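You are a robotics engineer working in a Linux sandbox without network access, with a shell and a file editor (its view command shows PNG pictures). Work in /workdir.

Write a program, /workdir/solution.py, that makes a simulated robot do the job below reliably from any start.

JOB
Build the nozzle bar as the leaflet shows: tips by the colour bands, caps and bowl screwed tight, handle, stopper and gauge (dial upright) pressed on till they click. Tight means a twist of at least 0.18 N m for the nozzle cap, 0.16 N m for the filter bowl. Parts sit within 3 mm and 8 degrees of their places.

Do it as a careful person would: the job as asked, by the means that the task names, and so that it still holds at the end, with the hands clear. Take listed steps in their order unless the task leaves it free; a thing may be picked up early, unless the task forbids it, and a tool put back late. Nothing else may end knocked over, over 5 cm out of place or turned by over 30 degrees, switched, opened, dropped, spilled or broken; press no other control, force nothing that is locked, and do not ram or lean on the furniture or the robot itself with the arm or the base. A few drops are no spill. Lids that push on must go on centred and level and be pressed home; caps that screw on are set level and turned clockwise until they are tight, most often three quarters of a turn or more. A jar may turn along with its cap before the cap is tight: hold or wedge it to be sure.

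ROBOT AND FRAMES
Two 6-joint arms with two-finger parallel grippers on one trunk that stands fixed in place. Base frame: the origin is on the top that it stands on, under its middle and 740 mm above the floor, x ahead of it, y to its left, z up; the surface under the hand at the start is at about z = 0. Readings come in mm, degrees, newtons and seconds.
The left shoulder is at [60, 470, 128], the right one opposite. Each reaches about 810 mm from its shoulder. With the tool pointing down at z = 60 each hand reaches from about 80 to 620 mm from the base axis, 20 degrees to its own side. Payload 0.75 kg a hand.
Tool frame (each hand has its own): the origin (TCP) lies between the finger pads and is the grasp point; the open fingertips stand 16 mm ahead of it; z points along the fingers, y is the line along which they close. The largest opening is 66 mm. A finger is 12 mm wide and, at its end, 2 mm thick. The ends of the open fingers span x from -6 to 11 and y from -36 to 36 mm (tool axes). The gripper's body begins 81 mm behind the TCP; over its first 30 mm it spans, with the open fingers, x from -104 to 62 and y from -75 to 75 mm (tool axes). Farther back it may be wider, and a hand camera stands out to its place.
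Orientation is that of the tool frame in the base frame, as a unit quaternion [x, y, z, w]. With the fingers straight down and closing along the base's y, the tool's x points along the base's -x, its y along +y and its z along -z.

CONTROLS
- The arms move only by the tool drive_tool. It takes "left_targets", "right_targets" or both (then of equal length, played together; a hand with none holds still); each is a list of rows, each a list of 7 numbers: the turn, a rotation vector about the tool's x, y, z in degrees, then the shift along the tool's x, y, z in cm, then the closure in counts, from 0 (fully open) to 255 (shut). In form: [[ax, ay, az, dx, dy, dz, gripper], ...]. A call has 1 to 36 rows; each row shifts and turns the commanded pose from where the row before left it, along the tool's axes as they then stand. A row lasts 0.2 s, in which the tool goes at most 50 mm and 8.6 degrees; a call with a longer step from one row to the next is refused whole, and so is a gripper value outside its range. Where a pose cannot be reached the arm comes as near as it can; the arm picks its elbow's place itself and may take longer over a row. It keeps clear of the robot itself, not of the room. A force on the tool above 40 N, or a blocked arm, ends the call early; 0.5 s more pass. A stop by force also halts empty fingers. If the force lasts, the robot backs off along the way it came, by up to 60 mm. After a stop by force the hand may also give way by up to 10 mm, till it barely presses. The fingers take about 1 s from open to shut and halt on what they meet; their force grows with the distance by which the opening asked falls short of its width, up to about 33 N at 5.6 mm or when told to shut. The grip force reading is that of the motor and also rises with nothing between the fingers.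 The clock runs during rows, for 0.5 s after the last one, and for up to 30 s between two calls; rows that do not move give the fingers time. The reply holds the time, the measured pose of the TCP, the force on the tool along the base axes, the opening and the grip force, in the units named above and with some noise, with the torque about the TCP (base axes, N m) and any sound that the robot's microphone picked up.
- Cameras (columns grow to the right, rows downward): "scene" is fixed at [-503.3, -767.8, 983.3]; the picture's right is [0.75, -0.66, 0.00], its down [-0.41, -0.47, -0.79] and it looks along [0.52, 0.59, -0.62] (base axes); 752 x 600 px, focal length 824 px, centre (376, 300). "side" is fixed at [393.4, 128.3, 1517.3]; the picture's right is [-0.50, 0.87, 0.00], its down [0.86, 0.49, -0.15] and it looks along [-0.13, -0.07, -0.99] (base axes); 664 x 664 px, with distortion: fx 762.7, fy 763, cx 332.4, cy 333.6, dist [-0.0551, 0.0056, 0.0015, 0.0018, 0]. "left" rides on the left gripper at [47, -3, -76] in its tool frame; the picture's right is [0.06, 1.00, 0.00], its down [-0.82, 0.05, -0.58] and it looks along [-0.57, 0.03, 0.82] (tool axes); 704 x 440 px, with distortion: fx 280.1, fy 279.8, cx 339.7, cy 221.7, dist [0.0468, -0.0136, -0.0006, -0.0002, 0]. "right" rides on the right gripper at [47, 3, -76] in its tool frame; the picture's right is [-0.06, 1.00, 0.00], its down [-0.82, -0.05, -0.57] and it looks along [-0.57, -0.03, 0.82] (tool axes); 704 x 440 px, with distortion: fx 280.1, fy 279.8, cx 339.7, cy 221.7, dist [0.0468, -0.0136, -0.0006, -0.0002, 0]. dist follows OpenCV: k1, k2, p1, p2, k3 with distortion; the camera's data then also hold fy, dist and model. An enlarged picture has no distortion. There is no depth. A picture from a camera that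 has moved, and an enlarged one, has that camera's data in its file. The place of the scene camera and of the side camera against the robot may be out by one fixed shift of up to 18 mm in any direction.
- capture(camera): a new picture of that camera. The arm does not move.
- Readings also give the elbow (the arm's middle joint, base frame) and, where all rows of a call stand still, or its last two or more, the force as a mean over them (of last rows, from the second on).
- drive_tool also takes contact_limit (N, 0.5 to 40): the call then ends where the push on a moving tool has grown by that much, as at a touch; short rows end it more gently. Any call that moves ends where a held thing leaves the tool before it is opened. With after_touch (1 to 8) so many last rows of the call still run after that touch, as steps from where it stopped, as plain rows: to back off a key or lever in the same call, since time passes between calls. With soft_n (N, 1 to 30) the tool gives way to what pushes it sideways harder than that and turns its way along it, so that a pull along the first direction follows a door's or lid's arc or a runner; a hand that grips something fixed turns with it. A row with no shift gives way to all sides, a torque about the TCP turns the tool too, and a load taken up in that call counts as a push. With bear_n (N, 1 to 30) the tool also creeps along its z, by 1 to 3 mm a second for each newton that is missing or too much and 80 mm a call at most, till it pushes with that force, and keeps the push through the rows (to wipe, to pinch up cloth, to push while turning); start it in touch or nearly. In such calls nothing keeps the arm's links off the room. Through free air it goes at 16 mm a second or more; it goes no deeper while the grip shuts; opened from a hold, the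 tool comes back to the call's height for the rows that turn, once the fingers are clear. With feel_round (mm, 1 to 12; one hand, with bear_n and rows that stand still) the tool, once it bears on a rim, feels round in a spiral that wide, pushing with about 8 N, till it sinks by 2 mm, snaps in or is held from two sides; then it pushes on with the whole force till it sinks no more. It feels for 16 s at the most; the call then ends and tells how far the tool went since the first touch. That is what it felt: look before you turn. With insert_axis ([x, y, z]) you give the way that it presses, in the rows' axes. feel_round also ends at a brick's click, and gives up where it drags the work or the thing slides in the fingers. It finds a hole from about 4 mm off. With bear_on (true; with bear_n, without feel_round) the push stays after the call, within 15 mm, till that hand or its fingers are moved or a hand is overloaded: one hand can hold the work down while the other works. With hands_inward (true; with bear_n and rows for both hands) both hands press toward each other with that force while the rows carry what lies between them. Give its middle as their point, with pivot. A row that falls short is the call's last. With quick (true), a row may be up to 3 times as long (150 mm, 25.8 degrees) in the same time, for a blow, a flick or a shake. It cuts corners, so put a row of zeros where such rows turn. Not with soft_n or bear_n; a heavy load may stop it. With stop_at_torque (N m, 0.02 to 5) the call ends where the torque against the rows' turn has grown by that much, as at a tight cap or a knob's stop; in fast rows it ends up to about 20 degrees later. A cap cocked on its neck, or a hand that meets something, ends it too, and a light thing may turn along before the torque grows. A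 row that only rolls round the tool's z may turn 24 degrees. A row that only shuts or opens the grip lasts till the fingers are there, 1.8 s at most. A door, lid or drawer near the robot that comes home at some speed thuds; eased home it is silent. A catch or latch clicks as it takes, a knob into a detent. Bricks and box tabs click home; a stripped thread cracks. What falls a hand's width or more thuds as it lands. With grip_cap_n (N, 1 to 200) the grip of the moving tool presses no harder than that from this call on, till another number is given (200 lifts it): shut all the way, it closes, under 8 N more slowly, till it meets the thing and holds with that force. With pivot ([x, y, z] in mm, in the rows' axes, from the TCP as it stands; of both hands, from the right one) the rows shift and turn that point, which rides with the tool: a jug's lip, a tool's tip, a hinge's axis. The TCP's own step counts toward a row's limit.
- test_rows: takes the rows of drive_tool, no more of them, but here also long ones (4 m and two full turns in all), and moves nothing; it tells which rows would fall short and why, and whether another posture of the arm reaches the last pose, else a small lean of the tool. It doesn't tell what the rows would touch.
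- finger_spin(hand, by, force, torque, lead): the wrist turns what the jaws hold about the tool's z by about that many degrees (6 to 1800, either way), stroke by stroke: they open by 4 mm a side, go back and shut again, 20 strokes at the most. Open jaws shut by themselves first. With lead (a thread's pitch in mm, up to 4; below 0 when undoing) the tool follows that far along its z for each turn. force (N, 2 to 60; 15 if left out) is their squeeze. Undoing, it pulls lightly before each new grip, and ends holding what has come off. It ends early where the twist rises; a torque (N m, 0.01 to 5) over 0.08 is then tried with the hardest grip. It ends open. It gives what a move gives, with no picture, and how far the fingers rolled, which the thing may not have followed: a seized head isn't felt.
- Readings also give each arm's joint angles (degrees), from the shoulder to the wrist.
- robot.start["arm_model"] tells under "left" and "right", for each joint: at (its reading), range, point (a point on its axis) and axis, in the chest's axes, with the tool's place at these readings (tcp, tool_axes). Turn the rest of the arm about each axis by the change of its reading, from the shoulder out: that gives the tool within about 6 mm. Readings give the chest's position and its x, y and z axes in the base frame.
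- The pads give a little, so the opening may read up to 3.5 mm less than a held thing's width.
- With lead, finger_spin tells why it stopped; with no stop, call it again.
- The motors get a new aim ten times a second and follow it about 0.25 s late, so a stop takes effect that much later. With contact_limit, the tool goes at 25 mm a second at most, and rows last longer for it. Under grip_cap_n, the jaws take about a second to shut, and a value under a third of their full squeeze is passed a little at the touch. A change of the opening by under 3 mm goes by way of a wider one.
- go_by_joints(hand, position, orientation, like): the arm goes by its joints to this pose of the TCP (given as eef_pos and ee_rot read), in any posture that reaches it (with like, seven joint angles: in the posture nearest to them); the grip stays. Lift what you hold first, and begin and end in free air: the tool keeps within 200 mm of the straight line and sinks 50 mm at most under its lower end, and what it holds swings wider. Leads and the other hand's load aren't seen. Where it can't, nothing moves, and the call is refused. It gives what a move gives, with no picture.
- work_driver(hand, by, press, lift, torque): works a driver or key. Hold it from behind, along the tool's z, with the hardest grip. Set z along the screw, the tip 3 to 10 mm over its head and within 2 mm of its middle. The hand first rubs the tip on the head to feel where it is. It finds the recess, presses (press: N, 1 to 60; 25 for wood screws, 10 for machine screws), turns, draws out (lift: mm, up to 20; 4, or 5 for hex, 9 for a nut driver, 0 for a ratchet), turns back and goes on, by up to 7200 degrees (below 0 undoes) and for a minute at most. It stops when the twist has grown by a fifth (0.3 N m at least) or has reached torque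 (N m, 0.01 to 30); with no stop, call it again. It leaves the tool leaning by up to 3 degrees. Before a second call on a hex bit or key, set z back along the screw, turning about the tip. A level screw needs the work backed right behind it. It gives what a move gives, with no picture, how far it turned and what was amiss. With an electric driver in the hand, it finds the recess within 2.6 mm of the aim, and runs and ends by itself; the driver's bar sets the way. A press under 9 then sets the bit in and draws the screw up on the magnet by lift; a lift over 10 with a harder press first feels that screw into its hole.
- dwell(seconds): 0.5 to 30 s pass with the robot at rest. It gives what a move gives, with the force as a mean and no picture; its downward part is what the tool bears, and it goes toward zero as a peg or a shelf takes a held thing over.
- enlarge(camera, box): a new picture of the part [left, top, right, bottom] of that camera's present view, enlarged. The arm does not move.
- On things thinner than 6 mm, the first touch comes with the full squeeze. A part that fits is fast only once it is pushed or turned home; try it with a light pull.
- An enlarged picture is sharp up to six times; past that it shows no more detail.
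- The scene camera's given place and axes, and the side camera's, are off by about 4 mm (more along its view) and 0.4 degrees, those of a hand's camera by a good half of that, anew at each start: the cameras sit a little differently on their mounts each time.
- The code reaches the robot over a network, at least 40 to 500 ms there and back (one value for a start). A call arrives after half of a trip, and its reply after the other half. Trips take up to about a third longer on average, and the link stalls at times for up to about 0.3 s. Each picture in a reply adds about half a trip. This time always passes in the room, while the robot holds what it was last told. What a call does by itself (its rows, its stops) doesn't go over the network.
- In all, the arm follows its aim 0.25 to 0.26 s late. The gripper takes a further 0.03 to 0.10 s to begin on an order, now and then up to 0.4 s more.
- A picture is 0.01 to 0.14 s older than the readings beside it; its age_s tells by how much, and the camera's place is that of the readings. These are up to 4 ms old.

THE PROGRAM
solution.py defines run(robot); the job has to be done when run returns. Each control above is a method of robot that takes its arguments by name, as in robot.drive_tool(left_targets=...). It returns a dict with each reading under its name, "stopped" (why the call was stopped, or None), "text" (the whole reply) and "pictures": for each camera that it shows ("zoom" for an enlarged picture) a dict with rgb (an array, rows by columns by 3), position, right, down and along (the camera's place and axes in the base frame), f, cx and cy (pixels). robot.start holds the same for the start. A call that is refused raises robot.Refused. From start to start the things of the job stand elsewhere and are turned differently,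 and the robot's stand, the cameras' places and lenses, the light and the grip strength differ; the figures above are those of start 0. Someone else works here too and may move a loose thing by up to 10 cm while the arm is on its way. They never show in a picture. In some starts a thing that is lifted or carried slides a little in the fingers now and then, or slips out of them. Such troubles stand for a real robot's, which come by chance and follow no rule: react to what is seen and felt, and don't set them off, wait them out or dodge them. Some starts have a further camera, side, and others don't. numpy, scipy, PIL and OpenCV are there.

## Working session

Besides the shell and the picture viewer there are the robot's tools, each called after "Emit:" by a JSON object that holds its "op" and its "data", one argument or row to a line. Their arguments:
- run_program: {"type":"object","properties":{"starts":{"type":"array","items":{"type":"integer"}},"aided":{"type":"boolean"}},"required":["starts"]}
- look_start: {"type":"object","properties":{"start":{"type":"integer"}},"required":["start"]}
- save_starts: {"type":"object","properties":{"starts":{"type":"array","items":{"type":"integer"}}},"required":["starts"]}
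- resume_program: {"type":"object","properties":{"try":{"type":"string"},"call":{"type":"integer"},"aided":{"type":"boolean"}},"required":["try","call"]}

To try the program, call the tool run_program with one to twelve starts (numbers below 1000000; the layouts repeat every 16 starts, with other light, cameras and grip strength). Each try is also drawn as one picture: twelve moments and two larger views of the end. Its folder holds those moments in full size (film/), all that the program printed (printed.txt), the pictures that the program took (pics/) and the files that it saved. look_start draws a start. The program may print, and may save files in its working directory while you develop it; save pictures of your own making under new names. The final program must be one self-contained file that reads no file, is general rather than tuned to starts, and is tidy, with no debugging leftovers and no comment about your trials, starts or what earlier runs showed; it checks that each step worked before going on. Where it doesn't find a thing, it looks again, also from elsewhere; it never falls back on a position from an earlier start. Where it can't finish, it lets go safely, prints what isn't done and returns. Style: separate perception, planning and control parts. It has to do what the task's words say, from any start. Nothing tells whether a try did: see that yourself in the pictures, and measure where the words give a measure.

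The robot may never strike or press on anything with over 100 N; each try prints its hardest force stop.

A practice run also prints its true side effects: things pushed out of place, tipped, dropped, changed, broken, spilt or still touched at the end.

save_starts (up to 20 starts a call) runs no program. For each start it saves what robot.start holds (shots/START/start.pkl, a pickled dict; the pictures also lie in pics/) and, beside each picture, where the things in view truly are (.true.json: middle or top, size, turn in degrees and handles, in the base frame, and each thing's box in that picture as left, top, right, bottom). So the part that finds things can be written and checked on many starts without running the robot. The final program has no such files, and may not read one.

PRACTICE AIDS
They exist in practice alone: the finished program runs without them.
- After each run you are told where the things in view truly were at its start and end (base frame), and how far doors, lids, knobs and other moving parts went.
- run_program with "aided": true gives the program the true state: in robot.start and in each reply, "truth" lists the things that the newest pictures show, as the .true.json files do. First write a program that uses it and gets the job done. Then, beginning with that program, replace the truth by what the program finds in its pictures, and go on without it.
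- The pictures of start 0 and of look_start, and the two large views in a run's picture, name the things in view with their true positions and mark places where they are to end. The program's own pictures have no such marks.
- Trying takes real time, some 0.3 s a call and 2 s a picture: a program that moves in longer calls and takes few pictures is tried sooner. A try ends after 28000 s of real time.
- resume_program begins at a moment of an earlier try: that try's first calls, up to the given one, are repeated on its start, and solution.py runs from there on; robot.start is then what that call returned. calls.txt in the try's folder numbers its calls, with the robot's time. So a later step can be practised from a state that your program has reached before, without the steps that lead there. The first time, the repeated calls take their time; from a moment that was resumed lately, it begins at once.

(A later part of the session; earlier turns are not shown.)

```bash
cd /workdir && cat src/00_head* src/10_geometry* src/20_solids* src/30_models*
```

```text
"""Builds the nozzle bar with two arms, guided by fixed cameras and hand cameras.

Parts of this file: geometry, models of the things, perception, planning, control, the job.
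Lengths are in mm, angles in radians unless a name says otherwise; poses are 4 x 4 matrices.
"""
import contextlib
import functools
import itertools
from dataclasses import dataclass

import cv2
import numpy as np
from scipy.optimize import linear_sum_assignment
from scipy.spatial import ConvexHull
from scipy.spatial.distance import cdist
from scipy.spatial.transform import Rotation


# ======================================================================================
# Geometry
# ======================================================================================

DEG = np.pi / 180
EX, EY, EZ = np.eye(3)


def unit(v):
    return v / np.maximum(np.linalg.norm(v, axis=-1, keepdims=True), 1e-12)


def wrap(angle, period=2 * np.pi):
    return (angle + period / 2) % period - period / 2


def angle_between(a, b):
    return np.arctan2(np.linalg.norm(np.cross(a, b)), a @ b)


def heading(v):
    return np.arctan2(v[1], v[0])


def rot(vector):
    return cv2.Rodrigues(np.asarray(vector, float))[0]


def rotvec(R):
    return Rotation.from_matrix(R).as_rotvec()


def swing(a, b):
    """The least rotation that takes direction a to direction b."""
    return rot(unit(np.cross(a, b)) * angle_between(a, b))


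def frame(t=(0, 0, 0), R=None):
    T = np.eye(4)
    T[:3, 3] = t
    if R is not None:
        T[:3, :3] = R
    return T


def inverse(T):
    return frame(-T[:3, :3].T @ T[:3, 3], T[:3, :3].T)


def carry(T, points):
    return np.asarray(points, float) @ T[:3, :3].T + T[:3, 3]


def nudge(d):
    """The pose of a small change: a shift, then a rotation vector."""
    return frame(d[:3], rot(d[3:]))


def change(A, B):
    """The small change, in A's axes, that takes pose A to pose B."""
    D = inverse(A) @ B
    return np.r_[D[:3, 3], rotvec(D[:3, :3])]


def blend(A, B, share):
    return A @ nudge(change(A, B) * share)


def lifted(T, height):
    return frame((0, 0, height)) @ T


def backed(T, distance):
    return T @ frame((0, 0, -distance))


def tilt(T):
    return angle_between(T[:3, 2], EZ)


def upright(T):
    return frame(T[:3, 3], swing(T[:3, 2], EZ) @ T[:3, :3])


def adjoint(T):
    """Takes a small change in a child's axes to its parent's; T is the child's pose."""
    R, (x, y, z) = T[:3, :3], T[:3, 3]
    lever = np.array([[0, -z, y], [z, 0, -x], [-y, x, 0]])
    return np.block([[R, lever @ R], [np.zeros((3, 3)), R]])


def spread(shift, turn_deg):
    """A covariance of small changes, from standard deviations."""
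    return np.diag(np.r_[np.broadcast_to(shift, 3), np.broadcast_to(turn_deg, 3) * DEG] ** 2)


def spread_at(T, axes, shift, turn_deg):
    """The covariance of changes to pose T, from standard deviations in other axes."""
    lever = adjoint(inverse(T) @ axes)
    return lever @ spread(shift, turn_deg) @ lever.T


# ======================================================================================
# Solids and their paints
# ======================================================================================

# The colours of a face that looks up and of an upright one, in a picture balanced on the table.
PAINTS = {
    "table": ((135, 180, 140), (135, 180, 140)), "grey": ((154, 162, 161), (112, 124, 115)),
    "steel": ((185, 195, 188), (110, 120, 108)), "hole": ((50, 50, 54), (30, 32, 33)),
    "blue": ((48, 100, 180), (12, 72, 138)), "yellow": ((230, 192, 55), (190, 152, 6)),
    "red": ((228, 58, 45), (140, 35, 15)), "green": ((50, 168, 75), (5, 92, 28)),
    "black": ((48, 49, 48), (16, 26, 18)), "dark": ((8, 16, 9), (3, 9, 4)),
    "white": ((250, 252, 242), (185, 195, 175)), "orange": ((250, 130, 45), (190, 100, 15)),
    "brass": ((160, 125, 10), (110, 95, 6)), "mesh": ((110, 130, 112), (68, 95, 70)),
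    "glass": ((132, 162, 178), (105, 138, 138)), "finger": ((36, 42, 32), (26, 32, 22)),
    "plug": ((245, 248, 235), (140, 150, 128)), "pocket": ((115, 110, 95), (115, 110, 95)),
}
PAINT = {name: number for number, name in enumerate(PAINTS)}
PALETTE = np.array(list(PAINTS.values()), float)
TABLE_COLOUR = PALETTE[PAINT["table"], 0]


class Lathe:
    """A solid of revolution. Its profile runs from the foot's middle, round the outside, to the
    top's middle, as (radius, height, paint of the face that ends there)."""

    def __init__(self, *profile, at=None):
        self.at = np.eye(4) if at is None else at
        self.r, self.z = np.array([corner[:2] for corner in profile], float).T
        self.paint = np.array([PAINT[corner[2]] for corner in profile[1:]])
        self.slant = unit(np.c_[np.diff(self.z), -np.diff(self.r)])
        self.middle = np.array([0, 0, (self.z.min() + self.z.max()) / 2])
        self.reach = np.hypot(self.r, self.z - self.middle[2]).max()
        self.sides = ConvexHull(np.c_[np.r_[self.r, -self.r], np.r_[self.z, self.z]]).equations
        self.corners = np.array([(r * np.cos(a), r * np.sin(a), z) for r, z in zip(self.r, self.z) if r > 0
                                 for a in np.arange(8) * np.pi / 4])

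    def distance(self, points):
        """How far points lie outside the solid's hull."""
        flat = np.c_[np.hypot(points[:, 0], points[:, 1]), points[:, 2]]
        return (flat @ self.sides[:, :2].T + self.sides[:, 2]).max(1)

    def hit(self, eye, rays):
        """Where rays from the eye first meet the solid: distance, normal and paint."""
        r0, z0, dr, dz = self.r[:-1], self.z[:-1], np.diff(self.r), np.diff(self.z)
        flat = np.abs(dz) < 1e-6
        slope = dr / np.where(flat, 1, dz)
        dx, dy, up = rays[:, :1], rays[:, 1:2], rays[:, 2:]
        at_eye = r0 + slope * (eye[2] - z0)
        a = dx * dx + dy * dy - (slope * up) ** 2
        b = eye[0] * dx + eye[1] * dy - at_eye * slope * up
        with np.errstate(invalid="ignore", divide="ignore"):
            root = np.sqrt(b * b - a * (eye[0] ** 2 + eye[1] ** 2 - at_eye ** 2))
            t = np.where(flat, (z0 - eye[2]) / up, (-b - np.sign(dz) * root) / a)
            radius = np.hypot(eye[0] + t * dx, eye[1] + t * dy)
            share = np.where(flat, (radius - r0) / dr, (eye[2] + t * up - z0) / dz)
            t = np.where((share >= 0) & (share <= 1) & (t > 0), t, np.inf)
        face = t.argmin(1)
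        t = t[np.arange(len(t)), face]
        outward = unit(eye[:2] + np.minimum(t, 1e6)[:, None] * rays[:, :2])
        return t, np.c_[outward * self.slant[face, :1], self.slant[face, 1]], self.paint[face]

    def edges(self, eye, spacing):
        """Points and directions along its rims and along its outline as seen from the eye."""
        points, directions = [], []
        for r, z in zip(self.r, self.z):
            if r > 0:
                angle = np.linspace(0, 2 * np.pi, int(2 * np.pi * r / spacing) + 8, endpoint=False)
                ring = np.c_[np.cos(angle), np.sin(angle), 0 * angle]
                points.append(ring * r + z * EZ)
                directions.append(np.cross(EZ, ring))
        for k, (outward, upward) in enumerate(self.slant):
            if outward > 0.3:
                lean = self.r[k] - upward / outward * (eye[2] - self.z[k])
                half = np.arccos(np.clip(lean / (np.hypot(*eye[:2]) + 1e-9), -1, 1))
                for angle in (heading(eye) - half, heading(eye) + half):
                    side = np.array([np.cos(angle), np.sin(angle), 0])
                    ends = np.outer(self.r[k:k + 2], side) + np.outer(self.z[k:k + 2], EZ)
                    points.append(points_along(*ends, spacing))
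                    directions.append(np.tile(unit(ends[1] - ends[0]), (len(points[-1]), 1)))
        return np.vstack(points), np.vstack(directions)


class Block:
    """The convex solid spanned by some corners."""

    def __init__(self, corners, paint):
        self.at = np.eye(4)
        self.corners = np.array(corners, float)
        self.paint = PAINT[paint]
        hull = ConvexHull(self.corners)
        self.planes = hull.equations[np.unique(hull.equations.round(4), axis=0, return_index=True)[1]]
        self.ridges = [
            (self.corners[np.delete(hull.simplices[a], k)], hull.equations[[a, b]])
            for a, neighbours in enumerate(hull.neighbors) for k, b in enumerate(neighbours)
            if a < b and hull.equations[a, :3] @ hull.equations[b, :3] < 0.9999]
        self.middle = self.corners.mean(0)
        self.reach = np.linalg.norm(self.corners - self.middle, axis=1).max()

    def distance(self, points):
        return (points @ self.planes[:, :3].T + self.planes[:, 3]).max(1)

    def hit(self, eye, rays):
        speed = rays @ self.planes[:, :3].T
        speed[speed == 0] = 1e-12
        t = -(self.planes[:, :3] @ eye + self.planes[:, 3]) / speed
        entry = np.where(speed < 0, t, -np.inf)
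        first, last = entry.max(1), np.where(speed > 0, t, np.inf).min(1)
        return (np.where((first <= last) & (first > 0), first, np.inf),
                self.planes[entry.argmax(1), :3], np.full(len(rays), self.paint))

    def edges(self, eye, spacing):
        points, directions = [np.zeros((0, 3))], [np.zeros((0, 3))]
        for ends, planes in self.ridges:
            facing = (planes[:, :3] @ eye + planes[:, 3] > 0).sum()
            if facing == 1 or facing == 2 and planes[0, :3] @ planes[1, :3] < 0.5:
                points.append(points_along(*ends, spacing))
                directions.append(np.tile(unit(ends[1] - ends[0]), (len(points[-1]), 1)))
        return np.vstack(points), np.vstack(directions)


def points_along(a, b, spacing):
    count = int(np.linalg.norm(b - a) / spacing + 0.5001)
    return a + np.outer((np.arange(count) + 0.5) / max(count, 1), b - a)


def box(xs, ys, zs, paint):
    return Block(list(itertools.product(xs, ys, zs)), paint)


def rounded_beam(half_width, ys, zs, radius, paint):
    """A beam along y whose long edges are rounded."""
    arc = [(np.cos(a), np.sin(a)) for a in np.linspace(0, np.pi / 2, 4)]
    return Block([(side * (half_width - radius + radius * c), y, z + way * radius * (s - 1))
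                  for side in (-1, 1) for y in ys for way, z in zip((-1, 1), zs) for c, s in arc], paint)


def placed(solids, T):
    """Solids with their poses, when their model stands at T."""
    return [(solid, T @ solid.at) for solid in solids]


def cast(scene, eye, rays):
    """What unit rays from the eye first meet among placed solids: distance, normal, paint and
    the solid's number."""
    distance, normal = np.full(len(rays), 1e6), np.tile(EZ, (len(rays), 1))
    paint, which = np.full(len(rays), PAINT["table"]), np.full(len(rays), -1)
    for number, (solid, T) in enumerate(scene):
        R = T[:3, :3]
        to_middle = R @ solid.middle + T[:3, 3] - eye
        near = np.flatnonzero(to_middle @ to_middle - (rays @ to_middle) ** 2 < solid.reach ** 2)
        if len(near):
            t, n, p = solid.hit((eye - T[:3, 3]) @ R, rays[near] @ R)
            nearer = t < distance[near]
            at = near[nearer]
            distance[at], normal[at], paint[at], which[at] = t[nearer], n[nearer] @ R.T, p[nearer], number
    return distance, normal, paint, which


# ======================================================================================
# Models of the things
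# ======================================================================================

# The bar's axes: origin on the table under its middle, y along it to the filter, z up.
BAR_TOP = 50.0
NECK_YS, NECK_TOP = (105.0, 35.0, -35.0, -105.0), 78.0
FILTER_Y, FILTER_TOP = 245.0, 70.0
STEM_Y, STEM_FOOT, STEM_TOP = 170.0, 64.0, 78.5
GAUGE_Y, STOPPER_Y, PORT_TOP = -175.0, -240.0, 66.7
BRACKETS = [box((-41, 41), (y - 13, y + 13), (0, 8), "steel") for y in (-207, 205)]


def bar_solids(bands):
    """The bare bar with these colours of the bands."""
    def post(y, *profile):
        return Lathe(*profile, at=frame((0, y, 0)))

    top = BAR_TOP
    solids = [
        rounded_beam(16.1, (-263.4, 277.5), (top - 30.5, top), 4, "grey"),
        post(FILTER_Y, (0, 30), (26, 30, "grey"), (26, 56, "grey"), (19.9, 56, "grey"),
             (19.9, FILTER_TOP - 1.2, "grey"), (19, FILTER_TOP - 0.2, "grey"), (13, FILTER_TOP - 0.2, "grey"),
             (13, 56, "hole"), (0, 56, "hole")),
        post(STEM_Y, (0, top), (13, top, "grey"), (13, STEM_FOOT, "grey"), (4, STEM_FOOT, "grey"),
             (4, STEM_TOP - 1, "steel"), (3, STEM_TOP, "steel"), (0, STEM_TOP, "steel")),
        Lathe((0, 277.5), (7.8, 277.5, "brass"), (7.8, 309, "brass"), (0, 309, "brass"),
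              at=frame((0, 0, 35), rot(-EX * np.pi / 2)))]
    for y, colour in zip(NECK_YS, bands):
        solids.append(rounded_beam(16.15, (y - 14.6, y + 14.6), (top - 30.55, top + 0.05), 4, colour))
        solids.append(post(y, (0, top), (10.8, top, "grey"), (10.8, NECK_TOP - 1, "grey"),
                           (10.1, NECK_TOP - 0.3, "grey"), (7.5, NECK_TOP - 0.3, "grey"),
                           (7.5, top + 1, "hole"), (0, top + 1, "hole")))
    for y, radius, bore, colour in ((GAUGE_Y, 9, 4.3, "blue"), (STOPPER_Y, 11, 6.3, "red")):
        solids.append(post(y, (0, top), (radius, top, "grey"), (radius, PORT_TOP - 2.8, "grey"),
                           (radius, PORT_TOP, colour), (bore, PORT_TOP, colour), (bore, top + 1, "hole"),
                           (0, top + 1, "hole")))
    return solids


# The rack's axes: origin on the table under its middle, y along it as on the bar.
RACK_HALF, RACK_TOP, STOPPER_POCKET_Y = (22.5, 245.5), 18.0, -55.0
POCKETS = {225: 7.4, 185: 7.4, 145: 5.4, 105: 5.4, 65: 5.4, 5: 4.4, -55: 6.4, -95: 5.4, -135: 5.4, -175: 7.4, -215: 7.4}
RACK = [box((-RACK_HALF[0], RACK_HALF[0]), (-RACK_HALF[1], RACK_HALF[1]), (0, RACK_TOP), "white"),
        *[Lathe((0, 0), (radius, 0, "pocket"), (radius, 0.1, "pocket"), (0, 0.1, "pocket"), at=frame((0, y, RACK_TOP)))
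          for y, radius in POCKETS.items()]]

# The leaflet's axes: origin at the middle of its lower edge, y along that, leaning toward x.
LEAFLET_HALF, LEAFLET_LENGTH = 212.0, 305.0
LEAFLET_UP = np.array([np.sin(30 * DEG), 0, np.cos(30 * DEG)])
LEAFLET = [Block([corner + y * EY for corner in (0 * EX, LEAFLET_UP * LEAFLET_LENGTH, 200 * EX)
                  for y in (-LEAFLET_HALF, LEAFLET_HALF)], "white")]


def pillar(radius, height, at):
    return Lathe((0, 0), (radius, 0, "finger"), (radius, height, "finger"), (0, height, "finger"), at=at)


# The robot's trunk and the pedestals of its arms, in its base frame.
ROBOT = [pillar(48, 30, frame()), pillar(38, 105, frame()),
         pillar(26, 700, frame((0, 0, 90), rot(-EY * 19 * DEG))),
         *[pillar(radius, height, frame((60, y, 0))) for y in (-470, 470) for radius, height in ((104, 22), (62, 165))]]


def finger_solids(opening, *sections):
    """Both fingers in the tool's axes; a section is (z, least and most x, least and most y)."""
    return [Block([(x, side * (opening / 2 + y), z) for z, xs, ys in pair for x in xs for y in ys], "finger")
            for side in (-1, 1) for pair in zip(sections, sections[1:])]


FULL_OPENING = 66.0
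FINGER_TIP = (16, (-1.45, 8.5), (-0.4, 1.3))
FINGER_OUTLINE = (FINGER_TIP, (-25, (-16.7, 10.8), (3.8, 35.6)))
FINGER_BULK = (FINGER_TIP, (-25, (-17, 17), (3.5, 20)), (-62, (-35, 33), (5, 27)))


@dataclass(eq=False)
class Kind:
    """A kind of part. Its axes: origin at the middle of its foot, z up when it is in place."""
    name: str
    paint: str  # by which it is spotted
    solids: list
    tilts: tuple  # at which it can rest on the table, in degrees about its y
    width: float  # between the fingers
    pinch: float  # the height on its axis at which it is gripped
    pad: tuple  # where that point lies in the tool's axes
    turns: int = 0  # how many ways round are right for it; 0 for any
    pocket: float = 6.0  # the height of its foot when it stands in the rack
    slack: float = 0.25  # how far its true outline may be from the model's

    def __post_init__(self):
        self.corners = np.vstack([solid.corners for solid in self.solids])
        self.height = self.corners[:, 2].max()
        self.middle = self.height / 2 * EZ
        self.reach = np.linalg.norm(self.corners - self.middle, axis=1).max()

    def resting(self, tilt_deg, turn):
        """A pose in which it rests on the table with its middle over the origin."""
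        R = rot(EZ * turn) @ rot(EY * tilt_deg * DEG)
        return frame((*-(R @ self.middle)[:2], -(self.corners @ R[2]).min()), R)


def nozzle_tip(paint):
    return Kind(f"{paint} tip", paint, [Lathe(
        (0, 0), (5, 0, paint), (5, 6, paint), (9.9, 6, paint), (9.9, 8.8, paint), (6.7, 8.8, paint),
        (6.6, 19.5, paint), (4.15, 25, paint), (1.1, 25, paint), (0, 25, "hole"))],
        tilts=(0, 106), width=13.3, pinch=17, pad=(2.5, 0, 12.5), pocket=12)


TIPS = {paint: nozzle_tip(paint) for paint in ("blue", "yellow", "red")}
STRAINER = Kind("strainer", "green", [Lathe(
    (0, 0), (6.2, 0, "mesh"), (6.9, 0.7, "mesh"), (6.9, 24, "mesh"), (9.8, 24, "green"), (9.8, 32, "green"),
    (5.4, 32, "green"), (5.4, 24, "green"), (0, 24, "grey"))],
    tilts=(0, 84, 180), width=19.6, pinch=28, pad=(2.5, 0, 13))
CAP = Kind("nozzle cap", "black", [Lathe(
    (0, 20), (11.3, 20, "dark"), (11.3, 0, "dark"), (15.6, 0, "black"), (15.6, 22.6, "black"),
    (14.2, 24, "black"), (7, 24, "black"), (7, 20, "dark"), (0, 20, "dark"))],
    tilts=(0, 90, 180), width=32, pinch=14, pad=(0.5, 0, 10), slack=0.5)
SCREEN = Kind("filter screen", "orange", [Lathe(
    (0, 0), (10.5, 0, "orange"), (12, 1.5, "orange"), (12, 5, "orange"), (12, 53, "mesh"),
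    (12, 56.5, "orange"), (10.5, 58, "orange"), (0, 58, "orange"))],
    tilts=(0, 90), width=24, pinch=47, pad=(1.5, 0, 9))
BOWL = Kind("filter bowl", "glass", [Lathe((0, 0), (24.6, 0, "glass"), (24.6, 60, "glass"), (0, 60, "glass"))],
            tilts=(0, 90), width=49.3, pinch=45, pad=(0.5, 0, 7), slack=0.5)
HANDLE = Kind("valve handle", "red", [
    Lathe((0, 0), (11, 0, "red"), (11, 16, "red"), (0, 16, "red")),
    rounded_beam(5.55, (-27.5, 27.5), (0, 15.9), 2, "red")],
    tilts=(0, 90, 180), width=22, pinch=9, pad=(2, 0, 11.5), turns=2)
GAUGE = Kind("pressure gauge", "black", [Lathe(
    (0, 0), (3.3, 0, "brass"), (4, 0.7, "brass"), (4, 12, "brass"), (7, 12, "brass"), (7, 22, "brass"),
    (22, 22, "black"), (22, 40, "black"), (19.6, 40, "black"), (0, 40, "white"))],
    tilts=(0, 50, 90, 180), width=44, pinch=31, pad=(1.5, 0, 9), turns=1)
STOPPER = Kind("stopper", "white", [Lathe(
    (0, 0), (5, 0, "plug"), (6, 1, "plug"), (6, 12, "plug"), (9.5, 12, "plug"), (9.5, 26, "plug"),
    (7.5, 28, "plug"), (0, 28, "plug"))],
    tilts=(0, 90, 180), width=19, pinch=22, pad=(2, 0, 11))
STOPPER_POCKET = frame((0, STOPPER_POCKET_Y, STOPPER.pocket))
KINDS = [STRAINER, *TIPS.values(), CAP, SCREEN, BOWL, HANDLE, GAUGE, STOPPER]
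HANDLE_SPAN = 55.0


@dataclass(eq=False)
class Part:
    kind: Kind
    pose: np.ndarray
    seen_from: float = np.inf  # the distance of the nearest camera that has seen it there
    dial_read: bool = False

    @property
    def turn_known(self):
        return self.kind is not GAUGE or self.dial_read

    @property
    def middle(self):
        return carry(self.pose, self.kind.middle)

    @property
    def solids(self):
        return placed(self.kind.solids, self.pose)
```

```bash
cd /workdir && cat src/40_fit* src/50_survey*
```

```text
# ======================================================================================
# Perception: pictures, and fitting a model's edges to them
# ======================================================================================

def tone(rgb):
    """Logarithmic lightness and two colour shares; shade changes mainly the first."""
    red, green, blue = rgb[..., 0], rgb[..., 1], rgb[..., 2]
    top = np.maximum(np.maximum(red, green), np.maximum(blue, 0))
    light = np.log(0.5 * top + np.maximum(red + green + blue, 0) / 6 + 15)
    return np.stack([light, (red - green) / (top + 35), (blue - green) / (top + 35)], -1)


def likeness(seen, expected, light=0.45):
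    """From 0 to 1: how well seen tones agree with expected ones."""
    off = seen - expected
    width = 0.07 + 0.13 * np.hypot(expected[..., 1], expected[..., 2]) + 0.08 * (expected[..., 0] < 4.3)
    miss = (off[..., 0] / light) ** 2 + (off[..., 1] ** 2 + off[..., 2] ** 2) / width ** 2
    return 1 / (1 + (miss / 4) ** 2)


def paint_map(tones, *paints):
    """How much each pixel looks like one of these paints, lit from above or from the side."""
    return np.max([likeness(tones, tone(colour).astype(np.float32))
                   for paint in paints for colour in PALETTE[PAINT[paint]]], axis=0)


def table_colour(rgb, guess=None):
    """The table's colour in a picture: the commonest one that is near the guess."""
    pixels = cv2.resize(rgb, None, fx=0.2, fy=0.2, interpolation=cv2.INTER_AREA).reshape(-1, 3)
    tones = tone(pixels.astype(float))
    colour = TABLE_COLOUR if guess is None else guess
    for width in (0.15, 0.08, 0.05) if guess is None else (0.05,):
        alike = (np.linalg.norm(tones[:, 1:] - tone(colour)[1:], axis=1) < width) & (tones[:, 0] > 4.4)
        if alike.mean() > 0.03:
            lit = tones[:, 0] >= np.quantile(tones[alike, 0], 0.3)
            colour = np.median(pixels[alike & lit], axis=0)
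    return colour


class View:
    """A picture without distortion, balanced on the table's colour, with the camera's pose in the
    world and the solids that ride in front of its lens."""

    def __init__(self, picture, table=None):
        rgb = picture["rgb"]
        self.size = np.array(rgb.shape[1::-1])
        self.focal = np.array([picture["f"], picture.get("fy", picture["f"])], float)
        self.centre = np.array([picture["cx"], picture["cy"]], float) - 0.5
        self.table = table_colour(rgb, table)
        if np.any(picture.get("dist", 0)):
            K = np.array([[self.focal[0], 0, self.centre[0]], [0, self.focal[1], self.centre[1]], [0, 0, 1]])
            zoom = 1 + max(picture["dist"][0], 0)
            self.focal *= zoom
            maps = cv2.initUndistortRectifyMap(K, np.array(picture["dist"], float), None, K * (zoom, zoom, 1),
                                               rgb.shape[1::-1], cv2.CV_32FC1)
            rgb = cv2.remap(rgb, *maps, cv2.INTER_CUBIC, borderMode=cv2.BORDER_REPLICATE)
        gain = (TABLE_COLOUR / self.table).astype(np.float32)
        self.rgb = cv2.GaussianBlur(rgb * gain, (0, 0), 0.6)
        axes = np.array([picture["right"], picture["down"], picture["along"]], float).T
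        self.camera = frame(picture["position"], Rotation.from_matrix(axes).as_matrix())
        self.riders = []

    @property
    def eye(self):
        return self.camera[:3, 3]

    def local(self, points):
        return (np.asarray(points, float) - self.eye) @ self.camera[:3, :3]

    def pixels(self, points):
        """Where points of the world appear."""
        local = self.local(points)
        return local[..., :2] / np.maximum(local[..., 2:], 1) * self.focal + self.centre

    def scale(self, points):
        """Pixels for a millimetre at these points."""
        return self.focal[0] / np.maximum(self.local(points)[..., 2], 20)

    def rays(self, pixels):
        flat = (np.asarray(pixels, float) - self.centre) / self.focal
        return unit(np.concatenate([flat, np.ones_like(flat[..., :1])], -1)) @ self.camera[:3, :3].T

    def ground(self, pixel, height):
        """The point at this height that appears at the pixel."""
        ray = self.rays(pixel)
        return self.eye + ray * (height - self.eye[2]) / min(ray[2], -0.05)

    def cast(self, scene, rays):
        return cast(scene + [(solid, self.camera @ T) for solid, T in self.riders], self.eye, rays)

    def holds(self, pixels, margin=3):
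        return ((pixels >= margin) & (pixels <= self.size - 1 - margin)).all(-1)

    def colours(self, pixels):
        """The colours at a grid of pixels."""
        return cv2.remap(self.rgb, pixels.astype(np.float32), None, cv2.INTER_LINEAR,
                         borderMode=cv2.BORDER_REPLICATE)


def expected_tone(paint, normal):
    lit = np.clip(normal[:, 2:], -0.3, 1)
    return tone(PALETTE[paint, 0] * lit + PALETTE[paint, 1] * (1 - lit))


class Outline:
    """The edges of a model that other solids don't hide in a view: points in the model's axes,
    directions across the edges in the picture, and for both sides the tone expected and whether
    it is the model's own. Distances across the edges count in grains: so many pixels as the model
    may be out by."""

    def __init__(self, view, solids, pose, others, density, slack):
        self.view = view
        own = placed(solids, pose)
        scene = own + others
        points, directions = [], []
        for solid, T in own:
            spacing = max(density / view.scale(carry(T, solid.middle)), 0.7)
            p, d = solid.edges(carry(inverse(T), view.eye), spacing)
            points.append(carry(T, p))
            directions.append(d @ T[:3, :3].T)
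        points, directions = np.vstack(points), np.vstack(directions)
        pixels = view.pixels(points)
        across = unit(view.pixels(points + 0.01 * directions) - pixels)[:, ::-1] * (1, -1)
        keep = view.holds(pixels) & (view.local(points)[:, 2] > 20)
        sight = points[keep] - view.eye
        keep[keep] = view.cast(scene, unit(sight))[0] > np.linalg.norm(sight, axis=1) - 1.0
        points, pixels, across = points[keep], pixels[keep], across[keep]

        def beside(offset):
            _, normal, paint, which = view.cast(scene, view.rays(pixels + offset * across))
            return expected_tone(paint, normal), (which >= 0) & (which < len(own))

        tones, is_own = (np.stack(pair, 1) for pair in zip(beside(-1.3), beside(1.3)))
        hair = 0.1 * view.scale(points)[:, None]
        keep = np.linalg.norm(beside(-hair)[0] - beside(hair)[0], axis=1) > 0.1
        keep &= (np.linalg.norm(tones[:, 0] - tones[:, 1], axis=1) > 0.12) & is_own.any(1)
        self.points, self.across = carry(inverse(pose), points[keep]), across[keep]
        self.tones, self.own = tones[keep], is_own[keep]
        self.grain = max(1.0, slack * np.median(view.scale(points))) if len(points) else 1.0
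        self.spots = self.weights = None

    def places(self, pose):
        return (self.view.pixels(carry(pose, self.points)) * self.across).sum(1) / self.grain

    def slopes(self, pose):
        """How each point moves across its edge with a small change of the pose."""
        p = self.view.local(carry(pose, self.points))
        pull = self.across * self.view.focal / p[:, 2:] / self.grain
        force = np.c_[pull, -(pull * p[:, :2]).sum(1) / p[:, 2]] @ self.view.camera[:3, :3].T @ pose[:3, :3]
        return np.c_[force, np.cross(self.points, force)]

    def find_edges(self, pose, reach, choices=5):
        """Notes, for each point, the likeliest edges in the picture within reach."""
        steps = int(reach * self.grain) + 4
        offsets = np.arange(-steps, steps + 1)
        grid = self.view.pixels(carry(pose, self.points))[:, None] + offsets[:, None] * self.across[:, None]
        along = self.across[:, None, ::-1] * (1, -1)
        strip = sum(self.view.colours(grid + way * along) for way in (-1, 0, 1)) / 3
        slope = np.linalg.norm(strip[:, 4:-2] - strip[:, 2:-4], axis=2)
        before, at, after = slope[:, :-2], slope[:, 1:-1], slope[:, 2:]
        tones = tone(strip)
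        inner, outer = tones[:, 2:-6], tones[:, 6:-2]
        weight = ((at > before) & (at >= after)) * at ** 2 / (at ** 2 + 8 ** 2) * self.view.holds(grid[:, 4:-4])
        for side, seen in enumerate((inner, outer)):
            floor = np.where(self.own[:, side], 0.03, 0.3)[:, None]
            weight = weight * (floor + (1 - floor) * likeness(seen, self.tones[:, side, None]))
        scale = (0.6, 1, 1)
        step, due = (inner - outer) * scale, (self.tones[:, 0] - self.tones[:, 1]) * scale
        agreement = np.clip((unit(step) * unit(due)[:, None]).sum(2), 0, 1)
        size = np.linalg.norm(step, axis=2) / np.linalg.norm(due, axis=1)[:, None]
        weight = weight * (0.1 + 0.9 * agreement ** 2) * np.minimum(size / 0.4, 1) ** 2
        best = np.argsort(-weight, axis=1)[:, :choices]
        fine = np.clip((after - before) / (2 * np.maximum(2 * at - before - after, 1e-6)), -0.5, 0.5)
        self.spots = np.take_along_axis(offsets[4:-4] + fine, best, 1) / self.grain + self.places(pose)[:, None]
        self.weights = np.take_along_axis(weight, best, 1)

    def gaps(self, pose):
        return self.spots - self.places(pose)[:, None]

    def support(self, gaps, width):
        """How well edges in the picture back each point; gaps lead from points to edges."""
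        return (self.weights * np.exp(-0.5 * (gaps / width) ** 2)).max(-1)

    def likeliest_change(self, pose, covariance, tries=600):
        """Of many changes drawn from the covariance, the one that the edges back best, and how coarse it is."""
        slopes = self.slopes(pose)
        values, vectors = np.linalg.eigh(covariance)
        root = vectors * np.sqrt(np.maximum(values, 0))
        motion = slopes @ root
        strengths, modes = np.linalg.eigh(motion.T @ motion / len(motion))
        strengths = np.sqrt(np.maximum(strengths, 0))
        width = max(1.5, 0.2 * strengths[-1], 0.5 * strengths[-4])
        draws = np.random.default_rng(0).normal(size=(tries, 6)) * (strengths > 0.7 * width) * 1.2
        draws[0] = 0
        changes = draws @ (root @ modes).T
        gaps = self.gaps(pose).astype(np.float32) - (changes @ slopes.T).astype(np.float32)[..., None]
        total = self.support(gaps, width).mean(1) - 0.004 * (draws ** 2).sum(1)
        return changes[total.argmax()], width


@dataclass
class Fit:
    """A model's pose in the world, what the picture alone tells about small changes of it, and
    the share of its outline that the picture backs."""
    pose: np.ndarray
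    information: np.ndarray
    score: float = 0.0
    outline: Outline = None

    @property
    def covariance(self):
        return np.linalg.inv(self.information + np.linalg.inv(spread(100, 30)))

    @property
    def count(self):
        return len(self.outline.points) if self.outline else 0


def fit(view, solids, guess, covariance, others=(), passes=3, density=5, slack=0.2):
    """Fits a model's edges to a view; the covariance is that of changes to the guessed pose."""
    prior = np.linalg.inv(covariance)
    pose, width, result = guess, 2.0, Fit(guess, np.zeros((6, 6)))
    for number in range(passes):
        line = Outline(view, solids, pose, list(others), density * (1.6 if number == 0 else 1), slack)
        if len(line.points) < 6:
            break
        if number == 0:
            slopes = line.slopes(pose)
            sway = np.sqrt(np.quantile(((slopes @ covariance) * slopes).sum(1), 0.8))
            line.find_edges(pose, np.clip(2.5 * sway, 4, 70))
            jump, width = line.likeliest_change(pose, covariance)
            pose = pose @ nudge(jump)
        else:
            line.find_edges(pose, 2.5 * width + 2)
        for sigma in np.geomspace(width, max(0.3 * width, 0.9), 6):
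            gaps, slopes = line.gaps(pose), line.slopes(pose) / sigma
            belief = line.weights * np.exp(-0.5 * (gaps / sigma) ** 2)
            belief /= belief.sum(1, keepdims=True) + 0.2
            information = slopes.T @ (slopes * belief.sum(1)[:, None]) / 4
            pull = slopes.T @ (belief * gaps).sum(1) / sigma / 4 - prior @ change(guess, pose)
            pose = pose @ nudge(np.linalg.solve(information + prior, pull))
        width = max(0.5 * width, 1.5)
        result = Fit(pose, information, float(line.support(line.gaps(pose), 1.3).mean()), line)
    return result


# ======================================================================================
# Perception: finding the fixed things
# ======================================================================================

TABLE_XS, TABLE_YS = (-60, 860), (-760, 760)
BAND_COLOURS = tuple(TIPS)


def best_placement(views, probes, headings, step):
    """The level pose at which a model's probes best match the views; a probe is (points, paints, weight)."""
    margin = 400
    xs, ys = (np.arange(low - margin, high + margin, step) for low, high in (TABLE_XS, TABLE_YS))
    ground = np.stack([*np.meshgrid(xs, ys, indexing="ij"), np.zeros((len(xs), len(ys)))], -1)
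    inner, layers = margin // step, []
    for points, paints, weight in probes:
        for height in np.unique(points[:, 2]):
            layer = 0
            for view in views:
                pixels = view.pixels(ground + height * EZ)
                layer = layer + paint_map(tone(view.colours(pixels)), *paints) * view.holds(pixels)
            layers.append((cv2.blur(layer, (2, 2)) * weight / len(points), points[points[:, 2] == height]))
    best = (-np.inf, None)
    for turn in headings:
        total = 0
        for layer, points in layers:
            for dx, dy in np.rint((points @ rot(EZ * turn).T)[:, :2] / step).astype(int) + inner:
                total = total + layer[dx:dx + len(xs) - 2 * inner, dy:dy + len(ys) - 2 * inner]
        i, j = np.unravel_index(total.argmax(), total.shape)
        if total[i, j] > best[0]:
            best = (total[i, j], frame((xs[i + inner], ys[j + inner], 0), rot(EZ * turn)))
    return best[1]


def grid(xs, ys, zs):
    return np.array(list(itertools.product(xs, ys, zs)), float)


def spot_bar(views):
    between = (-210, -140, -70, 0, 70, 140, 205)
    probes = [(grid((-13, 13), NECK_YS, [BAR_TOP]), BAND_COLOURS, 1.0),
              (grid([0], between, [BAR_TOP]), ["grey"], 1.0),
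              (grid([0], between, [BAR_TOP]), BAND_COLOURS, -1.0),
              (grid((-8, 8), [STOPPER_Y], [PORT_TOP]), ["red"], 0.3),
              (grid([0], (285, 298), [40]), ["brass"], 0.3)]
    return best_placement(views, probes, np.arange(-180, 180, 1.5) * DEG, 5)


def spot_rack(views):
    along = np.linspace(-1, 1, 12) * (RACK_HALF[1] - 8)
    probes = [(grid((-13, 13), along, [RACK_TOP]), ["white"], 1.0),
              (grid((-45, 45), along, [RACK_TOP]), ["white"], -1.0),
              (grid([0], np.array([-1, 1]) * (RACK_HALF[1] + 18), [RACK_TOP]), ["white"], -0.2)]
    return best_placement(views, probes, np.arange(-90, 90, 1.5) * DEG, 5)


def spot_leaflet(views):
    def on_sheet(ys, ups):
        return np.round([up * LEAFLET_UP + y * EY for y in ys for up in ups], 1)

    half, length = LEAFLET_HALF, LEAFLET_LENGTH
    across, upward = np.linspace(15 - half, half - 15, 5), np.linspace(15, length - 15, 4)
    probes = [(on_sheet(across, upward), ["white"], 2.0),
              (on_sheet((-half - 15, half + 15), upward), ["white"], -0.5),
              (on_sheet(across, (-15, length + 15)), ["white"], -0.5)]
    return best_placement(views, probes, np.arange(-60, 61, 3) * DEG, 8)


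def fit_level(views, solids, pose, shift, turn_deg, others):
    """Fits a thing that stands level on the table to several views."""
    free = [0, 1, 5]
    for share in (1, 0.3):
        covariance = spread((shift * share, shift * share, 1.5), (0.3, 0.3, turn_deg * share))
        information, pull = np.linalg.inv(covariance), np.zeros(6)
        for view in views:
            found = fit(view, solids, pose, covariance, others)
            if found.score > 0.3:
                weight = np.linalg.inv(found.covariance + spread(1, 0.2))
                information, pull = information + weight, pull + weight @ change(pose, found.pose)
        x, y, turn = np.linalg.solve(information[np.ix_(free, free)], pull[free])
        pose = pose @ frame((x, y, 0), rot(EZ * turn))
    return pose


def band_colours(views, bar):
    """The colour of the band at each neck, from the points of it that nothing hides."""
    scene, colours = placed(bar_solids(["grey"] * len(NECK_YS)), bar), []
    for y in NECK_YS:
        points = carry(bar, grid((-12, -8, 8, 12), (y - 11, y + 11), [BAR_TOP]))
        votes = np.zeros(len(BAND_COLOURS))
        for view in views:
            pixels, sights = view.pixels(points), points - view.eye
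            clear = view.holds(pixels) & (view.cast(scene, unit(sights))[0] > np.linalg.norm(sights, axis=1) - 3)
            tones = tone(view.colours(pixels[None]))[0]
            votes += [paint_map(tones, colour) @ (clear * view.scale(points)) for colour in BAND_COLOURS]
        colours.append(BAND_COLOURS[votes.argmax()])
    return colours
```

```bash
cd /workdir && cat src/55_parts* src/57_world* src/60_linkage*
```

```text
# ======================================================================================
# Perception: the loose parts
# ======================================================================================

SPOTTED_PAINTS = sorted({kind.paint for kind in KINDS})


def blobs(view, known):
    """Patches of a part's paint and size that the known solids don't explain: kinds and pixel."""
    stride = 2 if view.size[0] > 500 else 1
    tones = tone(view.rgb[::stride, ::stride])
    maps = np.array([paint_map(tones, paint) for paint in (*SPOTTED_PAINTS, "table", "grey")])
    labels = np.where(maps.max(0) > 0.4, maps.argmax(0), -1)
    pixels = np.stack(np.meshgrid(*(np.arange(0, size, 2 * stride) for size in view.size)), -1)
    _, _, behind, which = (a.reshape(*pixels.shape[:2], -1)[..., 0]
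                           for a in view.cast(known, view.rays(pixels).reshape(-1, 3)))
    on_rack = np.isin(which, [number for number, (solid, _) in enumerate(known) if solid in RACK])
    for number, paint in enumerate(SPOTTED_PAINTS):
        hidden = (cv2.dilate(np.uint8((which >= 0) & ~on_rack), np.ones((3, 3)))
                  | cv2.dilate(np.uint8(behind == PAINT[paint]), np.ones((5, 5))))
        hidden = cv2.resize(hidden, labels.shape[::-1], interpolation=cv2.INTER_NEAREST)
        mask = cv2.morphologyEx(np.uint8((labels == number) & (hidden == 0)), cv2.MORPH_CLOSE, np.ones((3, 3)))
        _, _, stats, middles = cv2.connectedComponentsWithStats(mask)
        kinds = [kind for kind in KINDS if kind.paint == paint]
        for count, pixel in zip(stats[1:, cv2.CC_STAT_AREA], middles[1:] * stride):
            point = view.ground(pixel, 15)
            area = count * (stride / view.scale(point)) ** 2
            on_table = TABLE_XS[0] < point[0] < TABLE_XS[1] and TABLE_YS[0] < point[1] < TABLE_YS[1]
            if (on_table and view.scale(point) > 0.5 and count > 5
                    and 0.1 * kinds[0].width ** 2 < area < 7 * max(kind.reach for kind in kinds) ** 2):
                yield kinds, pixel


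class Patch:
    """A square of a view about a point: for each paint, how much better than the known solids it
    explains each cell."""
    CELLS = 24

    def __init__(self, view, point, half, known):
        self.view, self.step = view, half / self.CELLS * view.scale(point)
        offsets = np.arange(-self.CELLS, self.CELLS + 1) * self.step
        pixels = view.pixels(point) + np.stack(np.meshgrid(offsets, offsets), -1)
        self.rays, self.shape = view.rays(pixels).reshape(-1, 3), pixels.shape[:2]
        depth, _, behind, _ = view.cast(known, self.rays)
        tones = tone(view.colours(pixels))
        like = np.array([paint_map(tones, paint) for paint in PAINTS], np.float32)
        self.clear = view.holds(pixels) & (depth.reshape(self.shape) > np.linalg.norm(point - view.eye) - 8)
        self.gains = (like - np.take_along_axis(like, behind.reshape(1, *self.shape), 0)) * self.clear

    def paints(self, part):
        _, _, paint, which = cast(part.solids, self.view.eye, self.rays)
        return np.where(which >= 0, paint, -1).reshape(self.shape)

    def gain(self, part):
        """By how many cells a part explains the patch better, and that as a share of its own cells."""
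        paints = self.paints(part)
        cells = paints >= 0
        gain = np.take_along_axis(self.gains, paints[None], 0)[0][cells].sum()
        return gain, gain / max((cells & self.clear).sum(), 0.6 * cells.sum(), 1)

    def spill(self, part):
        """The share of the cells round a part that show its paint too."""
        cells = np.uint8(self.paints(part) >= 0)
        width = 1 + 2 * int(np.ceil(2 / self.step))
        inner, outer = (cv2.dilate(cells, np.ones((size, size))) for size in (width, width + 4))
        ring = (outer > inner) & self.clear
        return (self.gains[PAINT[part.kind.paint]][ring] > 0.3).sum() / (ring.sum() + 1)

    def slide(self, part, reach):
        """Slides a part along the table to where it explains the patch best; tells its gain there."""
        paints = self.paints(part)
        total = sum(cv2.filter2D(self.gains[paint], -1, np.float32(paints == paint), borderType=cv2.BORDER_CONSTANT)
                    for paint in np.unique(paints[paints >= 0])) + np.zeros(self.shape)
        offsets = np.stack(np.meshgrid(*[np.arange(-self.CELLS, self.CELLS + 1)] * 2), -1) * self.step
        total[np.linalg.norm(offsets, axis=2) > reach * self.view.scale(part.middle)] = -np.inf
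        best = np.unravel_index(total.argmax(), self.shape)
        middle = self.view.ground(self.view.pixels(part.middle) + offsets[best], part.middle[2])
        part.pose = frame(middle - part.middle) @ part.pose
        return total[best]


def resting_poses(kind):
    for tilt_deg in kind.tilts:
        count = 1 if tilt_deg % 180 == 0 else 16
        turns = np.arange(12) * np.pi / 12 if kind is HANDLE and count == 1 else np.arange(count) * 2 * np.pi / count
        yield from (kind.resting(tilt_deg, turn) for turn in turns)


def stands(part):
    return tilt(part.pose) < 12 * DEG


def refit(view, part, others, shift=2.5):
    """Fits a resting part's edges; one that doesn't stand may lean on something."""
    level = abs(part.pose[2, 2]) > np.cos(12 * DEG)
    covariance = (spread_at(part.pose, frame(part.middle), (shift, shift, 2), (0.8, 0.8, 3 * shift)) if level
                  else spread_at(part.pose, frame(part.middle), (shift, shift, 2.5), (5, 5, 3 * shift)))
    return fit(view, part.kind.solids, part.pose, covariance, others, slack=part.kind.slack)


def recognise(view, pixel, kinds, known, rack, choices):
    """The part, of one of these kinds and resting in any way, that a view shows near a pixel."""
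    reach = max(kind.reach for kind in kinds)
    patch = Patch(view, view.ground(pixel, 15), 2 * reach + 8, known)

    def beside_rack(point):
        return RACK[0].distance(carry(inverse(rack), [(*point[:2], 5)]))[0]

    guesses = []
    for kind in kinds:
        for pose in resting_poses(kind):
            for floor in (0, kind.pocket if pose[2, 2] > 0.9 else RACK_TOP):
                height = carry(pose, kind.middle)[2] + floor
                point = view.ground(pixel, height)
                if floor == 0 or beside_rack(point) < reach:
                    part = Part(kind, frame((*point[:2], floor)) @ pose, np.linalg.norm(point - view.eye))
                    gain = patch.slide(part, reach + 6)
                    if (beside_rack(part.middle) < -2) == (floor > 0):
                        guesses.append((gain * (1.1 if stands(part) else 1), part))
    guesses.sort(key=lambda guess: -guess[0])
    tried, best = [], (0, None)
    for gain, part in guesses:
        alike = any(other.kind is part.kind and angle_between(other.pose[:3, 2], part.pose[:3, 2]) < 40 * DEG
                    for other in tried)
        if alike or len(tried) == choices or gain <= max(0.6 * guesses[0][0], 0):
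            continue
        tried.append(part)
        found = refit(view, part, known)
        part.pose = found.pose
        gain, share = patch.gain(part)
        merit = gain / guesses[0][0] + found.score + 0.2 * stands(part)
        if share > 0.2 and found.score > 0.27 and found.count >= 20 and patch.spill(part) < 0.2 and merit > best[0]:
            best = (merit, part)
    return best[1]


def pocket_is_filled(view, rack, known):
    """Whether the stopper, which is as white as the rack, covers its pocket; None if that isn't seen."""
    middle = rack @ frame((0, STOPPER_POCKET_Y, RACK_TOP))
    hole, rim = carry(middle, grid((-3, 0, 3), (-3, 0, 3), [0])), carry(middle, grid((-18, 18), (-15, 0, 15), [0]))
    pixels = view.pixels(hole)
    depths = view.cast(known, view.rays(pixels))[0] - np.linalg.norm(hole - view.eye, axis=1)
    if not view.holds(pixels, 15).all() or depths.min() < -3 or view.scale(hole[0]) < 0.75:
        return None
    inside, outside = (tone(view.colours(view.pixels(points)[None]))[0] for points in (hole, rim))
    if np.abs(inside[:, 1:]).max() > 0.2:
        return None
    return bool(np.quantile(inside[:, 0], 0.2) > np.quantile(outside[:, 0], 0.7) - 0.45)


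def is_gone(view, part, known):
    """Whether a view shows just the table and the known solids about where a part should be."""
    if not view.holds(view.pixels(part.middle), 20) or view.scale(part.middle) < 0.6:
        return False
    doubt = 0.03 * np.linalg.norm(part.middle - view.eye)
    patch = Patch(view, part.middle, part.kind.reach + doubt + 4, known)
    cells = patch.paints(part) >= 0
    return bool((patch.clear & cells).sum() > 0.8 * cells.sum()
                and patch.slide(Part(part.kind, part.pose), doubt) < -0.35 * cells.sum())


def dial_turn(view, pose):
    """How far about the gauge's axis the top of the dial's print lies from the pose's x, if it is legible."""
    angles = np.arange(360) * DEG
    if angle_between(pose[:3, 2], view.eye - carry(pose, GAUGE.height * EZ)) > 70 * DEG:
        return None

    def ring(radii):
        points = np.stack([np.outer(radii, np.cos(angles)), np.outer(radii, np.sin(angles)),
                           np.full((len(radii), 360), GAUGE.height)], -1)
        return tone(view.colours(view.pixels(carry(pose, points)))).mean(0)

    def smooth(values, width):
        return cv2.GaussianBlur(np.tile(values, 3)[None], (0, 0), width)[0, 360:720]

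    redness = smooth(ring(np.linspace(4, 8.5, 8))[:, 1], 4)
    if redness.max() - np.median(redness) < 0.08:
        return None
    turn = angles[redness.argmax()] - 135 * DEG
    light = ring(np.linspace(16.3, 18.2, 4))[:, 0]
    ticks = ((smooth(light, 6) - light) * np.exp(16j * angles)).sum()
    return turn + np.clip(wrap(np.angle(ticks) / 16 - turn, 22.5 * DEG), -6 * DEG, 6 * DEG)


def read_dial(view, part):
    """Turns a gauge's pose about its axis so that its x points to the top of the dial's print."""
    turn = dial_turn(view, part.pose) if part.kind is GAUGE else None
    if turn is not None:
        part.pose, part.dial_read = part.pose @ frame(R=rot(EZ * turn)), True


def is_turned_right(part, bar):
    """Whether a gauge's print is upright from the bar's front, or a handle's wings lie along the bar."""
    turn, turns = heading((inverse(bar) @ part.pose)[:3, 0]), part.kind.turns
    return not turns or part.turn_known and abs(wrap(turn, 2 * np.pi / turns)) < 4 * DEG


class World:
    """What is known of the table: the fixed things, the parts in the bar and the loose parts."""

    def __init__(self, bar, bands):
        self.bar = bar
        self.set_bands(bands)
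        self.base, self.rack, self.leaflet = np.eye(4), None, None
        self.fitted, self.loose, self.mirages = [], [], []

    def set_bands(self, bands):
        self.bands, self.bar_model = bands, bar_solids(bands)

    @property
    def furniture(self):
        scene = placed(ROBOT, self.base) + placed(BRACKETS, self.bar)
        return scene + [entry for solids, pose in ((RACK, self.rack), (LEAFLET, self.leaflet)) if pose is not None
                        for entry in placed(solids, pose)]

    def solids(self, without=None, loose=True):
        parts = self.fitted + (self.loose if loose else [])
        return (self.furniture + placed(self.bar_model, self.bar)
                + [entry for part in parts if part is not without for entry in part.solids])

    def fit_bar(self, view, covariance, others=()):
        parts = [entry for part in self.fitted + self.loose for entry in part.solids]
        return fit(view, self.bar_model, self.bar, covariance, self.furniture + parts + list(others))

    def forget(self, part):
        self.loose = [other for other in self.loose if other is not part]
        self.fitted = [other for other in self.fitted if other is not part]

    def note(self, part):
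        """Adds a loose part, unless a nearer camera has seen one in that place, or twice none."""
        if sum(other.kind is part.kind and np.linalg.norm(other.middle - part.middle) < 40
               for other in self.mirages) > 1:
            return
        rivals = [other for other in self.loose
                  if np.linalg.norm(other.middle - part.middle) < 0.5 * (other.kind.width + part.kind.width)]
        if all(other.seen_from > part.seen_from for other in rivals):
            self.loose = [other for other in self.loose if other not in rivals] + [part]

    def in_pocket(self, part):
        return part.kind is STOPPER and np.linalg.norm(change(self.rack @ STOPPER_POCKET, part.pose)[:3]) < 8

    def take_stock(self, view):
        """Brings the list of loose parts up to date with a view."""
        fixed = self.solids(loose=False)
        self.loose = [part for part in self.loose if not is_gone(view, part, fixed)]
        filled = pocket_is_filled(view, self.rack, fixed)
        if filled is not None:
            self.loose = [part for part in self.loose if not self.in_pocket(part)]
            self.loose += [Part(STOPPER, self.rack @ STOPPER_POCKET, 0)] if filled else []
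        for kinds, pixel in blobs(view, fixed):
            if not any(part.kind in kinds and part.seen_from < np.linalg.norm(part.middle - view.eye) + 20
                       and np.linalg.norm(view.ground(pixel, part.middle[2]) - part.middle)
                       < part.kind.reach + 0.025 * np.linalg.norm(part.middle - view.eye)
                       for part in self.loose):
                others = [entry for part in self.loose if part.kind not in kinds for entry in part.solids]
                part = recognise(view, pixel, kinds, fixed + others, self.rack, choices=2)
                if part:
                    self.note(part)


# ======================================================================================
# Planning: an arm's kinematics
# ======================================================================================

JOINT_RANGE = np.array([(-170, 170), (-100, 66), (28, 172), (-170, 170), (12, 122), (-170, 170)]) * DEG
UPPER_ARM, FOREARM, HAND, ELBOW_BEND = 305.85, 300.0, 199.75, 11.227 * DEG


class Linkage:
    """Six joints: waist, shoulder, elbow, forearm roll, wrist and tool roll."""

    def __init__(self, shoulder, mirrored):
        self.shoulder = np.array(shoulder, float)
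        self.signs = np.array([-1, 1, 1, -1, 1, -1]) if mirrored else np.ones(6)

    def frames(self, angles):
        """A point on each joint's axis, that axis, and the tool's pose."""
        waist, shoulder, elbow, twist, wrist, roll = angles * self.signs
        plane = rot(EZ * waist)
        bend = self.shoulder + plane @ rot(EY * (shoulder + ELBOW_BEND))[:, 2] * UPPER_ARM
        fore = plane @ rot(EY * (shoulder + elbow)) @ rot(EZ * twist)
        centre = bend + fore[:, 2] * FOREARM
        R = fore @ rot(EY * wrist) @ rot(EZ * roll)
        points = np.array([self.shoulder, self.shoulder, bend, centre, centre, centre])
        axes = np.array([EZ, plane[:, 1], plane[:, 1], fore[:, 2], fore[:, 1], R[:, 2]])
        return points, axes * self.signs[:, None], frame(centre + R[:, 2] * HAND, R)

    def pose(self, angles):
        return self.frames(angles)[2]

    def jacobian(self, angles):
        """The small change of the tool's pose, in its own axes, for each joint."""
        points, axes, T = self.frames(angles)
        return np.c_[np.cross(axes, T[:3, 3] - points) @ T[:3, :3], axes @ T[:3, :3]].T

    def friction(self, angles):
        """How far each joint trails its command; the shoulder does so the more, the farther it reaches."""
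        lever = np.linalg.norm((self.frames(angles)[0][2:4].mean(0) - self.shoulder)[:2])
        return np.array([0.24, 0.13 + lever / 660, 0.4, 0.15, 0.09, 0.12]) * DEG

    def meets_itself(self, angles):
        """Whether the gripper's body comes too near the shoulder."""
        body = carry(self.pose(angles), [(0, y, -97) for y in (-30, 0, 30)])
        return np.linalg.norm(body - self.shoulder + 14 * EZ, axis=1).min() < 143

    def angles(self, T):
        """The angles for a pose of the tool, elbow up; out of reach, those of the stretched arm."""
        way = T[:3, 3] - T[:3, 2] * HAND - self.shoulder
        out, span = np.hypot(*way[:2]), np.linalg.norm(way)
        cosine = (UPPER_ARM ** 2 + span ** 2 - FOREARM ** 2) / (2 * UPPER_ARM * span)
        upper = np.arctan2(out, way[2]) - np.arccos(np.clip(cosine, -1, 1))
        fore = np.arctan2(out - UPPER_ARM * np.sin(upper), way[2] - UPPER_ARM * np.cos(upper))
        M = (rot(EZ * heading(way)) @ rot(EY * fore)).T @ T[:3, :3]
        return self.signs * [heading(way), upper - ELBOW_BEND, fore - upper + ELBOW_BEND, heading(M[:, 2]),
                             np.arccos(np.clip(M[2, 2], -1, 1)), np.arctan2(M[2, 1], -M[2, 0])]


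def within_range(angles, spare=0):
    return bool(((angles >= JOINT_RANGE[:, 0] + spare) & (angles <= JOINT_RANGE[:, 1] - spare)).all())
```

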